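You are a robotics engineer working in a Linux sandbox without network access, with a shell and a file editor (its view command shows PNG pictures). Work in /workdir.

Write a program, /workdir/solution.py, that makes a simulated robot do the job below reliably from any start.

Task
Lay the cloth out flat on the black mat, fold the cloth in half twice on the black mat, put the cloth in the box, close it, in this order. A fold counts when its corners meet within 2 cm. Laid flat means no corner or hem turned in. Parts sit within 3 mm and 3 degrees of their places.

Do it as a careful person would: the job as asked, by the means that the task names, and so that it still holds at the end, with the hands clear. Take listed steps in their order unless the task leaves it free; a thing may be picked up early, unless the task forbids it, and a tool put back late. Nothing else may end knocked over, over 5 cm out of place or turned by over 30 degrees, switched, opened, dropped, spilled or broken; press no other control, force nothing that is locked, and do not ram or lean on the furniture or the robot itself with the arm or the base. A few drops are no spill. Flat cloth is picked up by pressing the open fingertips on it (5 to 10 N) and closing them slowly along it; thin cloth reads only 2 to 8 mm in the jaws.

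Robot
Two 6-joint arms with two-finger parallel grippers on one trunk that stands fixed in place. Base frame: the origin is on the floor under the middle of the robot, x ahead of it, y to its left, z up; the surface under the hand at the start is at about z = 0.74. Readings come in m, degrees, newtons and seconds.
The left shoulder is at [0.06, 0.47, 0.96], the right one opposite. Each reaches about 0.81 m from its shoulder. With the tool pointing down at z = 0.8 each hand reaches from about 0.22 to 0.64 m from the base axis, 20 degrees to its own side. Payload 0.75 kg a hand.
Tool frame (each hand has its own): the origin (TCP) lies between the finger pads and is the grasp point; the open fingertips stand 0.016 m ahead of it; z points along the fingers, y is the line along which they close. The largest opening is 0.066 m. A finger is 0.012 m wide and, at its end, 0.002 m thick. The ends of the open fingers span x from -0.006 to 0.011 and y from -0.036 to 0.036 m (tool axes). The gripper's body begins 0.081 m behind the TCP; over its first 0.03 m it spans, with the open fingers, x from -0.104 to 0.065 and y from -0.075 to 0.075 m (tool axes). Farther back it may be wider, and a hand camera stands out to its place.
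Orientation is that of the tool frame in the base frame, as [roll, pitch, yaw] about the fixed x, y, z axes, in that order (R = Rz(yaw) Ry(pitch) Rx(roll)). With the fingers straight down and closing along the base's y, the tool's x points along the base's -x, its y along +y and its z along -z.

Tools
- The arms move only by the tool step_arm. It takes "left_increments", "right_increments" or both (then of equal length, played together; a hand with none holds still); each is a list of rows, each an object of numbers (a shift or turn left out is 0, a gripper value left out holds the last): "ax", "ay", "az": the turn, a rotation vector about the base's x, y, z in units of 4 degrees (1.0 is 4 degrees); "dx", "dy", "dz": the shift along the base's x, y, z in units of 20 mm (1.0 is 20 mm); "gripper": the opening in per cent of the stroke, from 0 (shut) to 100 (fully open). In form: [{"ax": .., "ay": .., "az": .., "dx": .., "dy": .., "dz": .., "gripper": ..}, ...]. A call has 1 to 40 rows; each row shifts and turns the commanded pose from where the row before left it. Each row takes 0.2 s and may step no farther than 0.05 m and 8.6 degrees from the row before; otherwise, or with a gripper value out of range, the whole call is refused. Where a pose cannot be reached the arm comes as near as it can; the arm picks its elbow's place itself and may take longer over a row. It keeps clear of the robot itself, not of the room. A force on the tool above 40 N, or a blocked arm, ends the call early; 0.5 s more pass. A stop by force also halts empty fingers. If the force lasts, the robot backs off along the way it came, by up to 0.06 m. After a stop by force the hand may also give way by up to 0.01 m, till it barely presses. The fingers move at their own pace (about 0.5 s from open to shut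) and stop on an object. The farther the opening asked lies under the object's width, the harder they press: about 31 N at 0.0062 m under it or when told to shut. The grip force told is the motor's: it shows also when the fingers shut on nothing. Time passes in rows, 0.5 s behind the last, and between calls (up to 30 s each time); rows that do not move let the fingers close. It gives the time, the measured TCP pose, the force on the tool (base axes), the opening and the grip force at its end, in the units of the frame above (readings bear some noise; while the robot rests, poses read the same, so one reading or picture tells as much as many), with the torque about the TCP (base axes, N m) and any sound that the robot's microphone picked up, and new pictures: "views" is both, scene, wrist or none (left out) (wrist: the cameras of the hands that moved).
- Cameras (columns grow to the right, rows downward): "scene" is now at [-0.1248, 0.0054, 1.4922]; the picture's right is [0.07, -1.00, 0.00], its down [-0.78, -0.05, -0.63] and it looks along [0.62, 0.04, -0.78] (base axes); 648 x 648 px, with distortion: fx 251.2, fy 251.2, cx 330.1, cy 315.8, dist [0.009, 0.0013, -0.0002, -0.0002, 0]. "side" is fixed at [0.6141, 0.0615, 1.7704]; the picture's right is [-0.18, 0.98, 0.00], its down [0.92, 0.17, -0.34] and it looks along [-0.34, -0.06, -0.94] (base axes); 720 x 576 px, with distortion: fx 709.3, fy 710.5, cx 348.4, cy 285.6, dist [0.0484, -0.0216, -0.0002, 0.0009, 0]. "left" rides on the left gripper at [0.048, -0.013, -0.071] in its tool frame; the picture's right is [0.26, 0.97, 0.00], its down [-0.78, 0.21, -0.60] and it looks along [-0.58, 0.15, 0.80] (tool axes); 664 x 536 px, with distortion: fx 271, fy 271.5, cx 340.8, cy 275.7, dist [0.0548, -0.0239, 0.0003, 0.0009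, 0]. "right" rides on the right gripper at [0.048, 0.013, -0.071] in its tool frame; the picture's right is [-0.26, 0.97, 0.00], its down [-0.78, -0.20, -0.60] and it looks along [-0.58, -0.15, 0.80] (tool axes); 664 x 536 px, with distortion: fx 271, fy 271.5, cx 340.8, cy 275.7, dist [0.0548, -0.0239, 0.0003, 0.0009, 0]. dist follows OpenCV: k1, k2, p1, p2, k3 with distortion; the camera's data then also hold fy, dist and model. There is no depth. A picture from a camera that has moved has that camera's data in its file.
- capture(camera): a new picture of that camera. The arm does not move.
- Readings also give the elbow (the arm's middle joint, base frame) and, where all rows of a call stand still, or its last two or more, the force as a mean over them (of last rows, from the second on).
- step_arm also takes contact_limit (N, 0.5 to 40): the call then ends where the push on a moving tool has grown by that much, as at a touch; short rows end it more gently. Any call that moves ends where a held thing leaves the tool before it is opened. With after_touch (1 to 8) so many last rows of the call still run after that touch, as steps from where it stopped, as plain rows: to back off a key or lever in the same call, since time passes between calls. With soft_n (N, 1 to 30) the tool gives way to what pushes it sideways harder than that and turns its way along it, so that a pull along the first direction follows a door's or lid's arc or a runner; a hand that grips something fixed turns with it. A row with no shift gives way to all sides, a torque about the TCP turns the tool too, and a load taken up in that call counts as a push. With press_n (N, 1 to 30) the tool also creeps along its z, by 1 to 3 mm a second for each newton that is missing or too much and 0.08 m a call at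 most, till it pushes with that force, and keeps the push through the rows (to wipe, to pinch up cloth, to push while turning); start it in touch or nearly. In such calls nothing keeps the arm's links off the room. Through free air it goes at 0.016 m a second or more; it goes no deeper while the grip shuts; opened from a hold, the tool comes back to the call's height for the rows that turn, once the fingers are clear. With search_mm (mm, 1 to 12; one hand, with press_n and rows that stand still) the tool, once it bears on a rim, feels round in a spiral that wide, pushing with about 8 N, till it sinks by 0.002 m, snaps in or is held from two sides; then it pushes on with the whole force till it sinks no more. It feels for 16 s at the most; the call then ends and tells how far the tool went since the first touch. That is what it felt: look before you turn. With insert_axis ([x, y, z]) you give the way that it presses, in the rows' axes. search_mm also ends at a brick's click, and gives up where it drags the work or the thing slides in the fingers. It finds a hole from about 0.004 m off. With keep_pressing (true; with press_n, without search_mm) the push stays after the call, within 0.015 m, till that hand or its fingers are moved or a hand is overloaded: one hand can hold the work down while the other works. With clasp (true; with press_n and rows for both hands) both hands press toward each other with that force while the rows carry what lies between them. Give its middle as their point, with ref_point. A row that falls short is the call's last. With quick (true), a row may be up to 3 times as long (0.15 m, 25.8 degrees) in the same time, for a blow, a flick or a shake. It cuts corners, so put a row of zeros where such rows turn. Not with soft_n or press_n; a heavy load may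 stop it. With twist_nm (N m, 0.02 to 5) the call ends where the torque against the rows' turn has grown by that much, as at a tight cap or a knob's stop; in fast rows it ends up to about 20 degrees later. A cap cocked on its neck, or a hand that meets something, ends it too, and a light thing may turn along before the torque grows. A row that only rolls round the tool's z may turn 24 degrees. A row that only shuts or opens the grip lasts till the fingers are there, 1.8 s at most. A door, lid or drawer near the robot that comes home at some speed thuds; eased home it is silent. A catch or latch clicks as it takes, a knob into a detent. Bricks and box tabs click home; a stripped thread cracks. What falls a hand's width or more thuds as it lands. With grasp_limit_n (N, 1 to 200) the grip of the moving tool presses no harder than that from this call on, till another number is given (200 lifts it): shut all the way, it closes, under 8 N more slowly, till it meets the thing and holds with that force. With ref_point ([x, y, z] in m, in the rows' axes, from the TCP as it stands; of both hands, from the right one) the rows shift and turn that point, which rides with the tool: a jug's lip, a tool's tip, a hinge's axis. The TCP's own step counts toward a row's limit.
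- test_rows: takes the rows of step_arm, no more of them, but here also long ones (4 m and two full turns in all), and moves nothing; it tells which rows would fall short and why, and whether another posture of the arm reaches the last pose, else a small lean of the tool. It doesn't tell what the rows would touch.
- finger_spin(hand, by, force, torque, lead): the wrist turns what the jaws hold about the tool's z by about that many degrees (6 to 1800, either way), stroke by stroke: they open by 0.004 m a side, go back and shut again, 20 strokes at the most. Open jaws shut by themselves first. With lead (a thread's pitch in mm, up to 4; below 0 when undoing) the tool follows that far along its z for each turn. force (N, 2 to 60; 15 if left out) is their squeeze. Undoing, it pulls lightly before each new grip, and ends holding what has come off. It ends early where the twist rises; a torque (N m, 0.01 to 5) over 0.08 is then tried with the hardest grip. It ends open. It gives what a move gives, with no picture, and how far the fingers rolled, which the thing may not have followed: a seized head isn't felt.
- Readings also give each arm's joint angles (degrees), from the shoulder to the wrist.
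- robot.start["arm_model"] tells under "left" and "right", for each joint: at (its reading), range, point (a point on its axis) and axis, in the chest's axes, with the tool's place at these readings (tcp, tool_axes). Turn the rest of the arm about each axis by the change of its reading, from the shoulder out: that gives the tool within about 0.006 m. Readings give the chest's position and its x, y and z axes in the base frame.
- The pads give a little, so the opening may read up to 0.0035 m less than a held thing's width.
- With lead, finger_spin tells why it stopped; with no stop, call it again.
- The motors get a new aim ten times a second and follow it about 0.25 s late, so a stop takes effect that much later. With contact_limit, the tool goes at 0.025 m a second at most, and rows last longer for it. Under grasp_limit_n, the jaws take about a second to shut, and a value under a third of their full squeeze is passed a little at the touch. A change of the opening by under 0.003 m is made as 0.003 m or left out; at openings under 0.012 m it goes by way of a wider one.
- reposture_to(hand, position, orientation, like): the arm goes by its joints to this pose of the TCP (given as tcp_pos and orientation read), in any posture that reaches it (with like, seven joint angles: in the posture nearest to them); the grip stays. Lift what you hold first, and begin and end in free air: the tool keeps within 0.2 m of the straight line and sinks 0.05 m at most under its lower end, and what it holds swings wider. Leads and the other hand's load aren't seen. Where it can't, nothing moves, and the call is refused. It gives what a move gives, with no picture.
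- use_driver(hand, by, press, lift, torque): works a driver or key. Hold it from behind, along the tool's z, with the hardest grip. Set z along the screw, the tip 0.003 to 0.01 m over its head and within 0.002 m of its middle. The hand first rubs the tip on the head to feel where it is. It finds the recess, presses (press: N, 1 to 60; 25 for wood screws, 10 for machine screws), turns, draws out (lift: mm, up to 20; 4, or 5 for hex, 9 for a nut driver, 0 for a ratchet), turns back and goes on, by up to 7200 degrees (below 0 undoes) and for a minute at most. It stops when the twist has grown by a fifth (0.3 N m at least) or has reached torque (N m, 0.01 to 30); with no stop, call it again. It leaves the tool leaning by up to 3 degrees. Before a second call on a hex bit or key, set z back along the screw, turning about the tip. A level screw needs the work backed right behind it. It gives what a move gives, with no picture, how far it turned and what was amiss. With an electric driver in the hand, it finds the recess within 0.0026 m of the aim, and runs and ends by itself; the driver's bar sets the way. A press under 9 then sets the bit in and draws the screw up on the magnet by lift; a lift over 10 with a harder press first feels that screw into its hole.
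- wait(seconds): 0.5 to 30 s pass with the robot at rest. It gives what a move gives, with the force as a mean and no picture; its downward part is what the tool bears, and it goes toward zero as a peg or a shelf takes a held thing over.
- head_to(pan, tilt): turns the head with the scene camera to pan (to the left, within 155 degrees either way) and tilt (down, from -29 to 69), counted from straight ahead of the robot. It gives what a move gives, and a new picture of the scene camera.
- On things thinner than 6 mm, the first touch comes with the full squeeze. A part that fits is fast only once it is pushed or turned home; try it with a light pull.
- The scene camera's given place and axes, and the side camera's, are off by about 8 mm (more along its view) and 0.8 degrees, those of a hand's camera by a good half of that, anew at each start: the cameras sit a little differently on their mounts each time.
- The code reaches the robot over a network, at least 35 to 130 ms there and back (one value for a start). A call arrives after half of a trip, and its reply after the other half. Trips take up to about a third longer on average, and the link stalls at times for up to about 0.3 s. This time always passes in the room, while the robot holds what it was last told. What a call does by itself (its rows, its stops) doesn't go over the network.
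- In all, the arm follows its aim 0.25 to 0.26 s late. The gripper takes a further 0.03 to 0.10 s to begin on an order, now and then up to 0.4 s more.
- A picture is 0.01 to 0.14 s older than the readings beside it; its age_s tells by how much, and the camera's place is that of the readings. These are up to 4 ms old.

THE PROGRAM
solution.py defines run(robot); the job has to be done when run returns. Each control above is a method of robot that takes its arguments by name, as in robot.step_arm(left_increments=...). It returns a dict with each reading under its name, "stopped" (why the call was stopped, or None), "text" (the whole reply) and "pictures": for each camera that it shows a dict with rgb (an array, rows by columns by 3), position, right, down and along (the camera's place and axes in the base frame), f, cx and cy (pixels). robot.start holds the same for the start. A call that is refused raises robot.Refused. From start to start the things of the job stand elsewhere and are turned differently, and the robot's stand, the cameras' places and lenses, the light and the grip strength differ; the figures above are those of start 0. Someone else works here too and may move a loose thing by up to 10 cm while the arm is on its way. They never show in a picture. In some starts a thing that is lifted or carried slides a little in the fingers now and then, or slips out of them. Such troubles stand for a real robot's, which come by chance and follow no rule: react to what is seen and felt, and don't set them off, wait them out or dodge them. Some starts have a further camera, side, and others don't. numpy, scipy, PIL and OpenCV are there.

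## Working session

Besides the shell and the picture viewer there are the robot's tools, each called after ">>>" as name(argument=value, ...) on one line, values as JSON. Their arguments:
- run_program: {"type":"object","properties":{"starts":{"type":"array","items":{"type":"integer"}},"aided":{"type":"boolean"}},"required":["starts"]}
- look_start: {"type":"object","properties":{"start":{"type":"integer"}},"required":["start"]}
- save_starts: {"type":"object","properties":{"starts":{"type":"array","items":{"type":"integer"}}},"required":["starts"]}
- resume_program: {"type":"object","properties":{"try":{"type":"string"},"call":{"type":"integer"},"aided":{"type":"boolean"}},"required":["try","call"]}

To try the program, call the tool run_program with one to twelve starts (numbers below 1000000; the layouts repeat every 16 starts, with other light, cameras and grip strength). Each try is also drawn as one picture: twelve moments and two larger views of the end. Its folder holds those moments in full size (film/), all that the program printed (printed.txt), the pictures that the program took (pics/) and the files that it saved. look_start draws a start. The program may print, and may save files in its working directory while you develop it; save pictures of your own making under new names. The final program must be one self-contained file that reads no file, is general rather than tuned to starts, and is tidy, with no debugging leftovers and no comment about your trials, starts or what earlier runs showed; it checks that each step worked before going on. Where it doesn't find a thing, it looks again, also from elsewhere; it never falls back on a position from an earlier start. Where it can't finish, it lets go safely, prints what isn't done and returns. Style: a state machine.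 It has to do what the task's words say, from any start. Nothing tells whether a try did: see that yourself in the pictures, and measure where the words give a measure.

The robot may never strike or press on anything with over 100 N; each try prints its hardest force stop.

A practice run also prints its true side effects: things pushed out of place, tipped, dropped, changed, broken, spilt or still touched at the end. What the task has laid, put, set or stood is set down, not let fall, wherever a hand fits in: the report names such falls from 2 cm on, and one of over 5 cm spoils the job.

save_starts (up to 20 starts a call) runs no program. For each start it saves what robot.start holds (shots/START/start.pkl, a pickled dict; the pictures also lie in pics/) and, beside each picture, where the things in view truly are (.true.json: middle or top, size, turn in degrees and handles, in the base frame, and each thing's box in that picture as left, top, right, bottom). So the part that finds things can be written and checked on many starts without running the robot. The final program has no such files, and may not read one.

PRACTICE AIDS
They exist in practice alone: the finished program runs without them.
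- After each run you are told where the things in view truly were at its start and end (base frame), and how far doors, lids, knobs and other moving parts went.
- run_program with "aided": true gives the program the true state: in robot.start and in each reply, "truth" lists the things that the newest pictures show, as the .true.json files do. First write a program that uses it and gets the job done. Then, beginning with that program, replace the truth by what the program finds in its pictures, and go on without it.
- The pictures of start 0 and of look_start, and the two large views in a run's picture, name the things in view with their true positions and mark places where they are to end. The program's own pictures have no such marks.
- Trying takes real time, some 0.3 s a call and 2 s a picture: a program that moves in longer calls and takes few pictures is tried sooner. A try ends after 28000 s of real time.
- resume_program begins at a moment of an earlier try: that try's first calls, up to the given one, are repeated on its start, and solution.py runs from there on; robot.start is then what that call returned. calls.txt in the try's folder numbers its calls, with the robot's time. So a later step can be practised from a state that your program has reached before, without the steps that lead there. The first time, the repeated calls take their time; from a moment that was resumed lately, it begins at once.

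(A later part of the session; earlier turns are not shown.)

```bash
cd /workdir; ls dev old; echo; cat dev/z.py; echo ------; cat dev/s.py; echo ------; cat dev/w.py; echo ------; cat dev/v.py
```

```text
dev:
_state.py
cal1.py
cal2.py
cal3.py
common.py
cyc.py
devhdr.py
e1.py
e10.py
e11.py
e12.py
e13.py
e14.py
e15.py
e16.py
e17.py
e18.py
e19.py
e2.py
e20.py
e21.py
e22.py
e23.py
e24.py
e25.py
e26.py
e27.py
e28.py
e29.py
e3.py
e30.py
e31.py
e32.py
e33.py
e34.py
e4.py
e5.py
e6.py
e7.py
e8.py
e9.py
fold.py
fr.py
fr2.py
hdr.py
kin.py
lab.py
lg
lib0.py
mk.sh
mkr.sh
mont.py
obs.py
off.py
s.py
sh.py
sh2.py
t.py
t_cal.py
t_col.py
t_handle.py
t_model.py
t_reach.py
u.py
v.py
w.py
x.py
y.py
z.py

old:
common_v1.py
h_fold_v2.py
h_fold_v3.py
lab_v1.py
src_v1
src_v2
z1.py

def once(s, corners, yaw=-90.0, P=(0.255, 0.125), offset=0.0):
    hands, room = s.hands, s.room
    middles = {"left": (corners[0] + corners[3]) / 2, "right": (corners[1] + corners[2]) / 2}
    line = unit(middles["left"] - middles["right"])
    grips = [room.grip(side, middles[side] - SIGN[side] * line * 0.012 + across(line) * offset, across(line), 0.05) for side in SIDES]
    if not hands.pinch(grips, lift=0.01): hands.let_go(SIDES); return False
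    span = hands.span(); mid = (hands.tip('left') + hands.tip('right'))[:2] / 2
    h0 = heading(hands.tip("left") - hands.tip("right")); twist = wrap(90 + yaw - h0)
    u = direction(yaw); v = across(u)
    end = np.array(P) + u * (s.HALF - 0.006) + v * s.HALF
    start = end - u * 0.215
    c0 = dict(hands.closing)
    way = [(mid, 0.86, 0), (mid, 0.92, 0)] + [(mid + (start - mid) * t, 0.92, twist * t) for t in (0.25, 0.5, 0.75, 1)]
    way += [(end - u * a, z, twist) for a, z in ((0.19, 0.875), (0.06, 0.785), (0, 0.755))]
    route = {k: [] for k in SIDES}
    for p, z, a in way:
        for k in SIDES:
            hands.closing[k] = c0[k] + a
            route[k].append(hands.carrying(k, at_height(p + SIGN[k] * direction(h0 + a) * span / 2, z)))
    log('apart', [round(room.apart({'left': a, 'right': b}), 3) for a, b in zip(route['left'], route['right']) if a and b])
    log('leans', {k: [p and round(lean_of(p)) for p in r] for k, r in route.items()})
    hands.keep_going({k: r[:-3] for k, r in route.items()}, step=0.015, twist=4.0)
    JOB.truth('hang1')
    hands.keep_going({k: r[-3:] for k, r in route.items()}, step=0.015)
    hands.let_go(SIDES, 0.045)
    return True
Folder.once = once


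def lean_grip(room, side, point, inward, opening, bite, layers, least=0):
    middle = point + inward * (bite - opening / 2)
    closing = room.natural(side, middle, heading(inward))
    pose = room.pose(side, at_height(middle, TABLE), closing, opening, least=least)
    pose = room.pose(side, at_height(middle + unit(pose[1][:2, 2]) * min(1, lean_of(pose) / 10) * 0.005, TABLE), closing, opening, least=least)
    return Grip(side, pose, closing, opening, inward, layers)

def twice(s, c, bite=0.035, release='pressed', skew=30, pitch=0):
    hands, room, rig = s.hands, s.room, s.rig
    d = unit(c[0] + c[1] - c[2] - c[3]); e = unit(c[3] - c[2])
    inward = {'left': direction(heading(d) + skew), 'right': direction(heading(d) - skew)}
    src = {'left': c[3], 'right': c[2]}; dst = {'left': c[0], 'right': c[1]}
    grips = [lean_grip(room, k, src[k] - e * SIGN[k] * 0.009, inward[k], bite + 0.012, bite, 2) for k in SIDES]
    log('grips', [(round(g.closing), round(lean_of(g.pose))) for g in grips], room.apart({g.side: g.at(0) for g in grips}))
    if not hands.pinch(grips, lift=0.01): hands.let_go(SIDES); return False
    JOB.close_up('left', 'P'); JOB.close_up('right', 'A'); JOB.truth('held')
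    H = {k: src[k] - e * SIGN[k] * 0.009 + inward[k] * bite for k in SIDES}
    mirror = lambda v: v - 2 * d * (v @ d)
    G = {k: dst[k] + mirror(H[k] - src[k]) for k in SIDES}
    out = {k: -mirror(inward[k]) for k in SIDES}
    closing = {g.side: g.closing for g in grips}
    route = [{side: hands.pose(side) for side in SIDES}]
    for t, z in ((0.12, 0.04), (0.33, 0.085), (0.5, 0.10), (0.7, 0.085), (0.88, 0.05), (1, 0.018)):
        axes = {k: leaned(hand_axes(closing[k] - SIGN[k] * 2 * skew * t), -d, pitch * t) for k in SIDES}
        route.append(room.pair({k: at_height(H[k] + (G[k] - H[k]) * t, TABLE + z) for k in SIDES}, axes, route[-1], 'left'))
    log('  leans', [[round(lean_of(b[k])) for k in SIDES] for b in route])
    hands.keep_going({side: [poses[side] for poses in route[1:4]] for side in SIDES}, step=0.012, twist=4.0); JOB.truth('apex'); JOB.side_shot('apex')
    hands.keep_going({side: [poses[side] for poses in route[4:]] for side in SIDES}, step=0.012, twist=4.0)
    rig.settle(route[-1]); JOB.truth('over'); JOB.close_up('left', 'P'); JOB.close_up('right', 'A')
    if release == 'pressed':
        land = {k: raised(route[-1][k], -0.012) for k in SIDES}
        hands.touch_down(land, 3.0, settle=False)
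        opens = np.linspace(0, 0.04, 9)
        hands.rub({k: [((land[k][0] + at_height(out[k] * o / 2, 0), land[k][1]), o) for o in opens] for k in SIDES}, 3.0)
        JOB.truth('open'); JOB.close_up('left', 'P'); JOB.close_up('right', 'A')
        hands.lift_off(SIDES)
    else:
        hands.let_go(SIDES, 0.03)
    return True
Folder.twice = twice

def real_tips(o):
    c = o.corners(); out = []
    for i in range(4):
        w = unit(unit(c[i] - c[i - 1]) + unit(c[i] - c[(i + 1) % 4]))
        out.append(o.rim[np.argmax(o.rim @ w)] + w * 0.002)
    log('TIPS', np.round(out, 3).tolist())
    return np.array(out)

def slide_box(rig, room, goal):
    box = room.places['box']; way = np.asarray(goal) - box[:2]; a = rig.arms['left']
    u = max((direction(box[2] + 90 * k) for k in range(4)), key=lambda u: u @ way)
    closing = room.natural('left', box[:2] + u * 0.1055, heading(u))
    ends = [room.pose('left', at_height(p + u * 0.1055, TABLE + BOX_HEIGHT - 0.022), closing, 0.035, without=('box',)) for p in (box[:2], np.asarray(goal))]
    log('box grip', [e and lean_of(e) for e in ends])
    rig.swing({'left': raised(ends[0], 0.08)}, 0.035); rig.go({'left': raised(ends[0], 0.035)}); rig.settle({'left': ends[0]})
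    rig.play({'left': [(a.goal, 0.0, 0.0)] * 4}); log('box held', a.opening, rig.reply['left_grip_force'], a.force)
    put = (ends[0][0] + at_height(way, 0), ends[0][1])
    rig.follow({'left': [raised(ends[0], 0.003), raised(put, 0.003)]}, step=0.015, contact=True); log('slid', a.opening, (a.p - put[0]) * 1000, a.force, rig.stopped)
    rig.go({'left': put}, contact=True); rig.play({'left': [(a.goal, 0.03, 0.0)] * 4}, contact=True); rig.go({'left': raised(put, 0.08)})
    room.places['box'] = np.r_[goal, box[2]]
    log('box truth', thing(rig.robot.capture(camera='scene'), 'cloth box'))
------
def twice(self, M, C, along, retreat=0.022, inset=0.001, fin=0.003, opening=0.036, start=0.05, end=-0.16, dry=False, slack=0.0):
    hands, room, rig = self.hands, self.room, self.rig
    line = -across(along)
    pts = {'left': M + line * inset, 'right': C - line * fin}
    grips = both(room, pts, {k: heading(along) for k in SIDES}, opening, 0.014)
    log('grips', [(round(g.closing), round(lean_of(g.pose)), rig.arms[g.side].joints_for(*g.pose).round()) for g in grips], room.apart({g.side: g.pose for g in grips}))
    tips = {g.side: tip_of(g.pose) for g in grips}; axes = {g.side: g.pose[1] for g in grips}
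    middle = (tips["left"] + tips["right"]) / 2
    sgn = np.sign(end - start)
    way = [at_height(middle, 0.79), at_height(middle, 0.92), np.array([middle[0], start, 0.92])]
    way += [np.array([middle[0], y, z]) for y, z in ((start + sgn * 0.015, 0.88), (end - sgn * 0.08, 0.785), (end - sgn * 0.04, 0.76), (end, 0.753))]
    route = [{g.side: g.pose for g in grips}]
    for point in way:
        route.append(room.pair({side: point + (tips[side] - middle) * [1 - slack, 1 - slack, 0] for side in SIDES}, axes, route[-1], steady="left"))
    log('  leans', [[round(lean_of(b[k])) for k in SIDES] for b in route])
    if dry: return
    left, right = grips
    moved = lambda pose, d: (pose[0] + at_height(d, 0), pose[1])
    rig.park(['left'])
    pose = moved(right.pose, -line * (retreat + 0.008))
    rig.swing({'right': raised(pose, 0.08)}, opening); hands.touch_down({'right': pose}, 5.0)
    glide(hands, 'right', pose, line * retreat, 5.0, n=4); JOB.truth('retreat')
    log('apart', room.apart({'left': left.pose, 'right': hands.pose('right')}))
    rig.swing({'left': raised(moved(left.pose, -line * 0.02 + along * 0.04), 0.10)}, opening); rig.go({'left': raised(left.pose, 0.03)})
    hands.touch_down({'left': left.pose}); JOB.close_up('left', 'down')
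    hands.rub({'left': [(left.pose, o) for o in np.linspace(opening, 0.0, 9)]}); JOB.close_up('left', 'shut %.4f' % rig.arms['left'].opening)
    hands.keep_going({'left': [raised(left.pose, 0.004)]})
    hands.keep_going({'right': [raised(hands.pose('right'), 0.012), raised(right.pose, 0.014)]}, step=0.008); JOB.close_up('right', 'lifted')
    hands.touch_down({'right': right.pose}); JOB.close_up('right', 'down')
    hands.rub({'right': [(right.pose, o) for o in np.linspace(opening, 0.0, 9)]})
    hands.keep_going({g.side: [raised(g.pose, 0.03)] for g in grips}, step=0.01)
    JOB.close_up('left', 'hems %.4f' % rig.arms['left'].opening); JOB.close_up('right', 'fold %.4f' % rig.arms['right'].opening); JOB.truth('held')
    if not all(map(hands.holds, SIDES)): hands.let_go(SIDES); return False
    for part in (route[1:4], route[4:6], route[6:]):
        hands.keep_going({side: [poses[side] for poses in part] for side in SIDES}, step=0.015, twist=4.0, rest=3)
        JOB.truth('fold2 %s' % [rig.arms[k].opening for k in SIDES]); JOB.side_shot('f2')
    hands.let_go(SIDES, 0.035)
    rig.go({k: (hands.pose(k)[0] + [0, SIGN[k] * 0.08, 0.03], hands.pose(k)[1]) for k in SIDES}, rest=0)
    return True
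Folder.twice = twice

def midline(o):
    c = o.corners(); along = unit(c[0] + c[3] - c[1] - c[2]); line = -across(along); mid = c.mean(0)
    q = o.rim[np.abs((o.rim - mid) @ along) < 0.025]; d = (q - mid) @ line
    M, C = mid + line * np.median(d[d < 0]), mid + line * np.median(d[d > 0]); log('MID', M, C, along)
    return M, C, along
------
def finger_pose(room, side, point, push, opening, rise):
    """the pushing finger's inner face at point, facing `push`; the other finger `rise` higher"""
    middle = point + push * opening / 2
    closing = room.natural(side, middle, heading(push))
    return tilted(room.pose(side, at_height(middle, TABLE), closing, opening), push, rise, opening)

def glide(hands, side, pose, shift, force, openings=None, n=8):
    path = [((pose[0] + at_height(shift * t, 0), pose[1]), None if openings is None else openings[0] + (openings[1] - openings[0]) * t) for t in np.linspace(0, 1, n + 1)]
    hands.rub({side: path}, force)

def tamp(L, side, start, shift, opening=0.06, rise=0.012, force=4.0):
    h, rig = L.h, L.rig; pose = finger_pose(L.room, side, np.array(start), unit(shift), opening, rise)
    rig.swing({side: raised(pose, 0.06)}, opening); h.touch_down({side: pose}, force)
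    glide(h, side, pose, np.array(shift), force); L.truth('tamped')
    back = (h.pose(side)[0] - at_height(unit(shift) * 0.006, -0.004), pose[1])
    rig.follow({side: [back, raised(back, 0.06)]}, step=0.01)

def drag(L, side, start, shift, force=3.0):
    h, rig = L.h, L.rig; start = np.array(start)
    pose = L.room.pose(side, at_height(start, TABLE + 0.004), L.room.natural(side, start, heading(shift)))
    rig.swing({side: raised(pose, 0.06)}, 0.0); h.touch_down({side: pose}, force)
    glide(h, side, pose, np.array(shift), force); L.truth('dragged')
    rig.go({side: raised(h.pose(side), 0.06)}, step=0.01)

def squeeze(L, side, middle, line, to, force=5.0):
    h, rig = L.h, L.rig; middle = np.array(middle)
    pose = L.room.pose(side, at_height(middle, TABLE), L.room.natural(side, middle, line), 0.066)
    rig.swing({side: raised(pose, 0.06)}, 0.066); h.touch_down({side: pose}, force)
    glide(h, side, pose, np.zeros(2), force, (0.066, to)); L.truth('squeezed %.4f' % rig.arms[side].opening); L.close_up(side, 'squeezed')
    return pose

def check(L, text, side='left'):
    L.truth(text); L.near(L.oc[:, :2].mean(0), text, side)
------
def squeeze_grip(room, side, tip, out, inset):
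    return room.grip(side, tip - out * inset, across(out), 0.066)

def stow(L, tip, out, inset=0.02, shift=0.0):
    h, room, rig = L.h, L.room, L.rig
    rig.park(['right'])
    grip = squeeze_grip(room, 'left', tip, out, inset)
    if not h.pinch([grip], lift=0.012): h.let_go(['left']); return False
    L.close_up('left', 'held %.4f' % rig.arms['left'].opening); L.truth('held')
    length = CLOTH / 2 * math.sqrt(2) - inset
    box = room.places['box']
    way = max((direction(box[2] + 45.0 + 90.0 * k) for k in range(4)), key=lambda way: way @ out)
    top = TABLE + BOX_HEIGHT + length + 0.03
    p = h.tip('left')[:2]
    h.carry({'left': [at_height(p - out * 0.02, 0.83), at_height(p - out * 0.09, 0.93), at_height(p - out * 0.1, top)]}, step=0.015)
    L.truth('hang %s' % rig.arms['left'].opening); L.side_shot('hang')
    h.closing['left'] += wrap(heading(way) - heading(out))
    floor = TABLE + 0.004
    at = lambda s, z: at_height(box[:2] + way * (s + shift), floor + z)
    h.carry({'left': [at(-0.07, top - floor), at(-0.07, length + 0.01)]}, step=0.015, rest=3)
    L.truth('over'); shot(rig.look('scene').rgb[130:370, 120:360, ::-1].repeat(2, 0).repeat(2, 1), 'over')
    h.carry({'left': [at(-0.05, length - 0.025), at(0.02, 0.11)]}, step=0.012, without=('box',))
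    shot(rig.look('scene').rgb[130:370, 120:360, ::-1].repeat(2, 0).repeat(2, 1), 'mid')
    h.carry({'left': [at(0.07, 0.045), at(0.085, 0.008)]}, step=0.012, without=('box',))
    L.truth('down')
    h.let_go(['left'], 0.02)
    L.truth('stowed')
    pose = L.view_pose('left', box[:2], 0.33); rig.swing({'left': pose}); shot(topview(rig.look('left'), box, 0.16, 480, 0.75), 'box')
    return True
```

```bash
cd /workdir; grep -n "def " old/lab_v1.py; sed -n '/def stroke/,/^    def [a-r]/p' old/lab_v1.py | head -80; cat old/h_fold_v3.py
```

```text
1:def mosaic(views,c,half=0.21,px=420,z=0.743):
11:    def __init__(s, rig, room):
13:    def truth(s, text=''):
21:    def view_pose(s, side, target, dist, roll=0, beside=None, least=0):
26:    def snap(s, text, half=0.2):
42:    def side_shot(s, text):
44:    def ordered(s):
50:    def lane(s, span):
52:    def upright(s, side, tip, opening=0.0):
55:def quad(o):
70:def rub(L, paths, force, chunk=4, verbose=True):
87:def stroke(L, side, points, closing, force=6.0, opening=0.0, step=0.004):
99:def tilted(base, v, rise, opening):
105:def smooth(L, side, corner, inward, start=0.04, pull=0.0, hover=0.0008, force=6.0, wide=0.056):
109:    def at(s, o):
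118:def _cu(s, side, text):
def stroke(L, side, points, closing, force=6.0, opening=0.0, step=0.004):
    """press the shut fingertips on points[0] and draw them along"""
    rig, room, h = L.rig, L.room, L.h
    cl = room.natural(side, points[0], closing)
    poses = [room.pose(side, at_height(p, TABLE), cl, level=False) for p in points]; R = max(poses, key=lean_of)[1]
    pose = lambda p: (at_height(p, TABLE) - R @ [0.002, 0, TIP] + UP * 0.006 * math.sin(math.radians(lean_of((0, R)))), R)
    rig.swing({side: raised(pose(points[0]), 0.06)}, opening, rest=0); h.touch_down({side: pose(points[0])}, force)
    path = [(pose(points[0]), opening)]
    for a, b in zip(points, points[1:]): path += [(pose(a + (b - a) * t), opening) for t in np.linspace(0, 1, max(2, math.ceil(norm(b - a) / step) + 1))[1:]]
    if len(path) > 1: rub(L, {side: path}, force)
    a = rig.arms[side]; a.goal = a.q.copy(); h.keep_going({side: [raised((a.p, a.R), 0.05)]}, step=0.015)

def tilted(base, v, rise, opening):
    """the pose with the finger towards v higher than the other by rise; the lower finger keeps its height"""
    tilt = math.degrees(math.asin(np.clip(rise / (opening + 0.002), -0.2, 0.2)))
    R = turn(at_height(-across(v) * tilt, 0)) @ base[1]
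    return tip_of(base) - R @ [0.002, 0, TIP] + UP * abs(math.sin(math.radians(tilt))) * (opening + 0.002) / 2, R

def smooth(L, side, corner, inward, start=0.04, pull=0.0, hover=0.0008, force=6.0, wide=0.056):
    rig, room, h = L.rig, L.room, L.h
    g = room.grip(side, corner + inward * start, heading(inward), wide, leeway=0); log(' smooth', g and (round(g[0]), round(g[2])))
    if not g: return
    def at(s, o):


# ---------------------------------------------------------------- folding

class Folder:
    """Folds by lifting the fold line and laying the two halves down together, their corners trailing."""
    NEAR = 0.285              # where the near edge of the cloth is laid
    HALF = CLOTH / 2

    def __init__(self, rig, room, hands):
        self.rig, self.room, self.hands = rig, room, hands

    def left_limit(self, near, far):
        """How far to the left cloth may lie between these distances from the robot."""
        xs = np.linspace(near, far, 12)
        for y in np.arange(0.16, -0.1, -0.005):
            if min(self.room.floor_gaps(np.c_[xs, np.full(12, y - back)], without=("lid",)).min() for back in (0.0, 0.05, 0.1)) > 0.035:
                return y
        return -0.1

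    def once(self, corners):
        """Folds the flat cloth across the middle of its left and right hems."""
        hands = self.hands
        middles = {"left": (corners[0] + corners[3]) / 2, "right": (corners[1] + corners[2]) / 2}
        line = unit(middles["left"] - middles["right"])
        grips = [self.room.grip(side, middles[side] - SIGN[side] * line * 0.012, across(line), 0.05) for side in SIDES]
        if not all(grips):
            raise Trouble("the hems are out of reach")
        if not hands.pinch(grips):
            return False
        span = hands.span()
        hands.square_up()
        end = self.NEAR + self.HALF - 0.006
        y = min(0.0, self.left_limit(0.22, end + 0.03) - self.HALF)
        hands.carry({side: [at_height(hands.tip(side), 0.86)] for side in SIDES}, step=0.015, rest=0)
        hands.abreast(y, span, [(end - 0.10, 0.92), (end - 0.19, 0.92)], step=0.015)
        JOB.truth('hang1')  #dev
        hands.abreast(y, span, [(end - 0.16, 0.875), (end - 0.04, 0.775), (end, 0.752)], step=0.015)
        hands.let_go(SIDES, 0.045)
        return True

    def twice(self, corners):
        """Folds the strip across the middle of its open edge, which is near, and of its folded edge."""
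        hands, room = self.hands, self.room
        near, far = (corners[0] + corners[1]) / 2, (corners[2] + corners[3]) / 2
        line = unit(far - near)
        hems = room.grip("left", near, line, 0.044, bite=0.036, layers=2)
        fold = room.grip("right", far - line * 0.006, across(line), 0.05)
        if not (hems and fold):
            raise Trouble("the folded cloth is out of reach")
        self.rig.park(["left"])
        if not hands.pinch([fold], lift=0.008):
            return False
        aside = [pose for _, pose in room.leanings("right", hands.tip("right"), fold.pose[1])
                 if min(room.apart({"right": pose, "left": raised(hems.at(opening), height)})
                        for opening, height in ((hems.opening, 0.05), (hems.opening, 0.0), (0.0, 0.0))) > 0.015]
        if not aside:
            raise Trouble("the hands have no room beside each other")
        hands.keep_going({"right": aside[:1]})
        if not hands.pinch([hems], lift=0.008):
            return False
        JOB.close_up('right', 'fold'); JOB.close_up('left', 'hems')  #dev
        tips = {"left": tip_of(hems.at(0.0)), "right": tip_of(fold.pose)}
        axes = {"left": hems.at(0.0)[1], "right": fold.pose[1]}
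        middle = (tips["left"] + tips["right"]) / 2
        twist = wrap(90.0 - heading(tips["left"] - tips["right"]))
        y = min(-0.01, self.left_limit(0.26, 0.56) - 0.105)
        end = 0.52
        top, start = at_height(middle, 0.915), np.array([0.28, y, 0.915])
        way = [(at_height(middle, 0.79), 0.0), (top, 0.0)] + [(top + (start - top) * t, twist * t) for t in (0.25, 0.5, 0.75, 1.0)]
        way += [(np.array([x, y, z]), twist) for x, z in ((0.29, 0.873), (0.39, 0.865), (end - 0.04, 0.778), (end, 0.755))]
        route = [{side: hands.pose(side) for side in SIDES}]
        for point, angle in way:
            route.append(room.pair({side: point + rot_z(angle) @ ((tips[side] - middle) * [1, 1, 0]) for side in SIDES},
                                   {side: rot_z(angle) @ axes[side] for side in SIDES}, route[-1], steady="left"))
        log('  leans', [[round(lean_of(b[k])) for k in SIDES] for b in route], 'roll', [round(norm(turn_vector(b['left'][1] @ (rot_z(w[1]) @ axes['left']).T))) for b, w in zip(route[1:], way)])  #dev
        for part in (route[1:-4], route[-4:-3], route[-3:-2], route[-2:]):
            hands.keep_going({side: [poses[side] for poses in part] for side in SIDES}, step=0.015, twist=4.0, rest=3)
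            JOB.truth('fold2 %s' % [self.rig.arms[k].opening for k in SIDES]); JOB.side_shot('f2')  #dev
        hands.let_go(SIDES, 0.035)
        return True

    def stow(self, corners):
        """Lifts the packet by the corner where all its layers are joined and lays it in the box."""
        hands, room = self.hands, self.room
        inward = unit(corners.mean(0) - corners[0])
        grip = room.grip("left", corners[0], inward, 0.06, bite=0.05, layers=4, leeway=15)
        if not grip:
            raise Trouble("the folded cloth is out of reach")
        self.rig.park(["right"])
        if not hands.pinch([grip]):
            return False
        JOB.close_up('left', 'C')  #dev
        length = self.HALF * math.sqrt(2) - 0.03
        box = room.places["box"]
        way = min((direction(box[2] + 45.0 + 90.0 * k) for k in range(4)), key=lambda way: way @ inward)
        top = TABLE + BOX_HEIGHT + length + 0.04
        tip = hands.tip("left")[:2]
        hands.carry({"left": [at_height(tip + inward * 0.03, 0.85), at_height(tip + inward * 0.08, top)]}, step=0.015)
        JOB.truth('hang %s' % self.rig.arms['left'].opening); JOB.side_shot('hang')  #dev
        hands.closing["left"] += wrap(heading(-way) - heading(inward))
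        floor = TABLE + 0.004
        hands.carry({"left": [at_height(box[:2] - way * 0.085, top), at_height(box[:2] - way * 0.085, floor + length + 0.015)]}, step=0.015, rest=3)
        JOB.truth('over')  #dev
        hands.carry({"left": [at_height(box[:2] + way * s, floor + z) for s, z in ((-0.075, length - 0.02), (0.05, 0.045), (0.072, 0.018))]},
                    step=0.012, without=("box",))
        hands.let_go(["left"], 0.016)
        return True
```

```bash
cd /workdir; sed -n 105,122p old/lab_v1.py; grep -H STYLE runs/056_*/log.txt; cat dev/sh2.py dev/sh.py dev/off.py dev/lg; ls runs/056_start7
```

```text
def smooth(L, side, corner, inward, start=0.04, pull=0.0, hover=0.0008, force=6.0, wide=0.056):
    rig, room, h = L.rig, L.room, L.h
    g = room.grip(side, corner + inward * start, heading(inward), wide, leeway=0); log(' smooth', g and (round(g[0]), round(g[2])))
    if not g: return
    def at(s, o):
        return tilted((g[1][0] + at_height(inward * s, 0), g[1][1]), -inward, hover, o), o
    rig.swing({side: raised(at(0, 0.004)[0], 0.06)}, 0.004, rest=0); h.touch_down({side: at(0, 0.004)[0]}, force)
    path = [at(0, 0.004)] + [at(s, 0.004) for s in np.arange(0.005, pull + 0.001, 0.005)]
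    path += [at(pull, o) for o in np.arange(0.010, wide + 0.001, 0.006)]
    path += [at(s, wide) for s in np.arange(pull - 0.005, -wide / 2 - 0.003, -0.005)]
    rub(L, {side: path}, force, chunk=5)
    a = rig.arms[side]; a.goal = a.q.copy(); h.keep_going({side: [raised((a.p, a.R), 0.06)]}, step=0.015); rig.park([side])

def _cu(s, side, text):
    v = s.rig.look(side); u = v.project(s.h.tip(side))[0].astype(int)
    shot(cv2.resize(v.rgb[u[1] - 150:u[1] + 150, u[0] - 150:u[0] + 150, ::-1], None, fx=1.5, fy=1.5), text)
Lab.close_up = _cu
runs/056_start0/log.txt:STYLE 1
runs/056_start1/log.txt:STYLE 0
runs/056_start10/log.txt:STYLE 2
runs/056_start12/log.txt:STYLE 1
runs/056_start13/log.txt:STYLE 2
runs/056_start24/log.txt:STYLE 0
runs/056_start3/log.txt:STYLE 1
runs/056_start4/log.txt:STYLE 0
runs/056_start5/log.txt:STYLE 1
runs/056_start6/log.txt:STYLE 2
runs/056_start7/log.txt:STYLE 2
runs/056_start9/log.txt:STYLE 0
import sys,glob,cv2,numpy as np
cols,W=int(sys.argv[1]),int(sys.argv[2]); sl=eval('np.s_[%s]'%sys.argv[3]); F=[]
for r in sys.argv[4:]:
    for d in sorted(glob.glob('/workdir/runs/%s_*'%r),key=lambda d:int(d.split('start')[1])): F+=sorted(glob.glob(d+'/shot*.png'))[sl]
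I=[cv2.resize(cv2.imread(f),(W,W),interpolation=cv2.INTER_AREA) for f in F]
while len(I)%cols: I.append(np.zeros((W,W,3),np.uint8))
cv2.imwrite('/workdir/view/m.png',np.vstack([np.hstack(I[i:i+cols]) for i in range(0,len(I),cols)])); print(len(F))
import sys,glob,cv2,numpy as np
run=sys.argv[1]; cols=int(sys.argv[2]); w=int(sys.argv[3]); sel=eval('np.s_[%s]'%sys.argv[4]) if len(sys.argv)>4 else slice(None)
f=sorted(glob.glob('/workdir/runs/%s/shot*.png'%run),key=lambda x:int(x.split('shot')[-1][:-4]))[sel]
ims=[cv2.imread(x) for x in f]; h=int(w*ims[0].shape[0]/ims[0].shape[1]); out=[]
for im in ims:
    s=min(w/im.shape[1],h/im.shape[0]); im=cv2.resize(im,None,fx=s,fy=s,interpolation=cv2.INTER_AREA if s<1 else cv2.INTER_CUBIC); c=np.zeros((h,w,3),np.uint8); c[:im.shape[0],:im.shape[1]]=im[:h,:w]; out.append(c)
while len(out)%cols: out.append(np.zeros_like(out[0]))
cv2.imwrite('/workdir/view/m.png',np.vstack([np.hstack(out[i:i+cols]) for i in range(0,len(out),cols)])); print(len(f))
import sys,glob,os,pickle,io,builtins
src=''.join(open(f).read() for f in sorted(glob.glob('/workdir/src/[a-y]_*.py')))
exec(src)
np.set_printoptions(precision=4, suppress=True, linewidth=170)
log=print
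def mkview(d):
    v=View.__new__(View); v.__dict__.update(d); return v
def load(f):
    d=pickle.load(open(f,'rb')); d['views']=[mkview(v) for v in d['views']]; return d
def thing(r, n):
    t = [t for t in r.get('truth', []) if t['name'] == n]
    return t[0] if t else None
def state(f):
    st=pickle.load(open(f,'rb')); rig=Rig.__new__(Rig); rig.arms={}; rig.scene_error=st['scene']; rig.stopped=None
    for s,d in st['arms'].items():
        a=Arm.__new__(Arm); a.__dict__.update(d); rig.arms[s]=a
    room=Room(rig); room.places=st['places']; return rig,room
_c=open('/workdir/dev/common.py').read()
exec(_c[_c.index('def topview'):_c.index('SHOTS = []')]); exec(_c[_c.index('def mosaic'):_c.index('class Lab')])
def grid(ims,cols,out='/workdir/view/m.png'):
    ims=list(ims)
    while len(ims)%cols: ims.append(np.zeros_like(ims[0]))
    cv2.imwrite(out,np.vstack([np.hstack(ims[i:i+cols]) for i in range(0,len(ims),cols)]))
#!/bin/bash
sed 's/np.float64//g; s/array//g; s/  */ /g; s/(\[ */[/g; s/\])/]/g; s/\(\.[0-9][0-9][0-9][0-9]\)[0-9]*/\1/g' "$@" | cut -c1-${W:-200}
calls.txt
film
film.png
log.txt
pics
printed.txt
s0.pkl
s1.pkl
s2.pkl
s3.pkl
s4.pkl
s5.pkl
s6.pkl
shot01.png
shot02.png
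shot03.png
shot04.png
shot05.png
shot06.png
shot07.png
snap01.pkl
snap02.pkl
snap03.pkl
snap04.pkl
snap05.pkl
snap06.pkl
snap07.pkl
solution.py
trace.txt
```

```bash
cd /workdir; python3 - <<'P'
import cv2,numpy as np
I=[cv2.imread('runs/056_start%d/shot%02d.png'%(s,k)) for s in (6,7,13) for k in (4,5,6,7)]
cv2.imwrite('view/m.png',np.vstack([np.hstack(I[i:i+4]) for i in range(0,12,4)]))
P
```

```text
[ WARN:0@0.063] global loadsave.cpp:275 findDecoder imread_('runs/056_start13/shot04.png'): can't open/read file: check file path/integrity
[ WARN:0@0.063] global loadsave.cpp:275 findDecoder imread_('runs/056_start13/shot05.png'): can't open/read file: check file path/integrity
[ WARN:0@0.063] global loadsave.cpp:275 findDecoder imread_('runs/056_start13/shot06.png'): can't open/read file: check file path/integrity
[ WARN:0@0.063] global loadsave.cpp:275 findDecoder imread_('runs/056_start13/shot07.png'): can't open/read file: check file path/integrity
Traceback (most recent call last):
  File "<stdin>", line 3, in <module>
ValueError: all the input arrays must have same number of dimensions, but the array at index 0 has 3 dimension(s) and the array at index 2 has 2 dimension(s)
```

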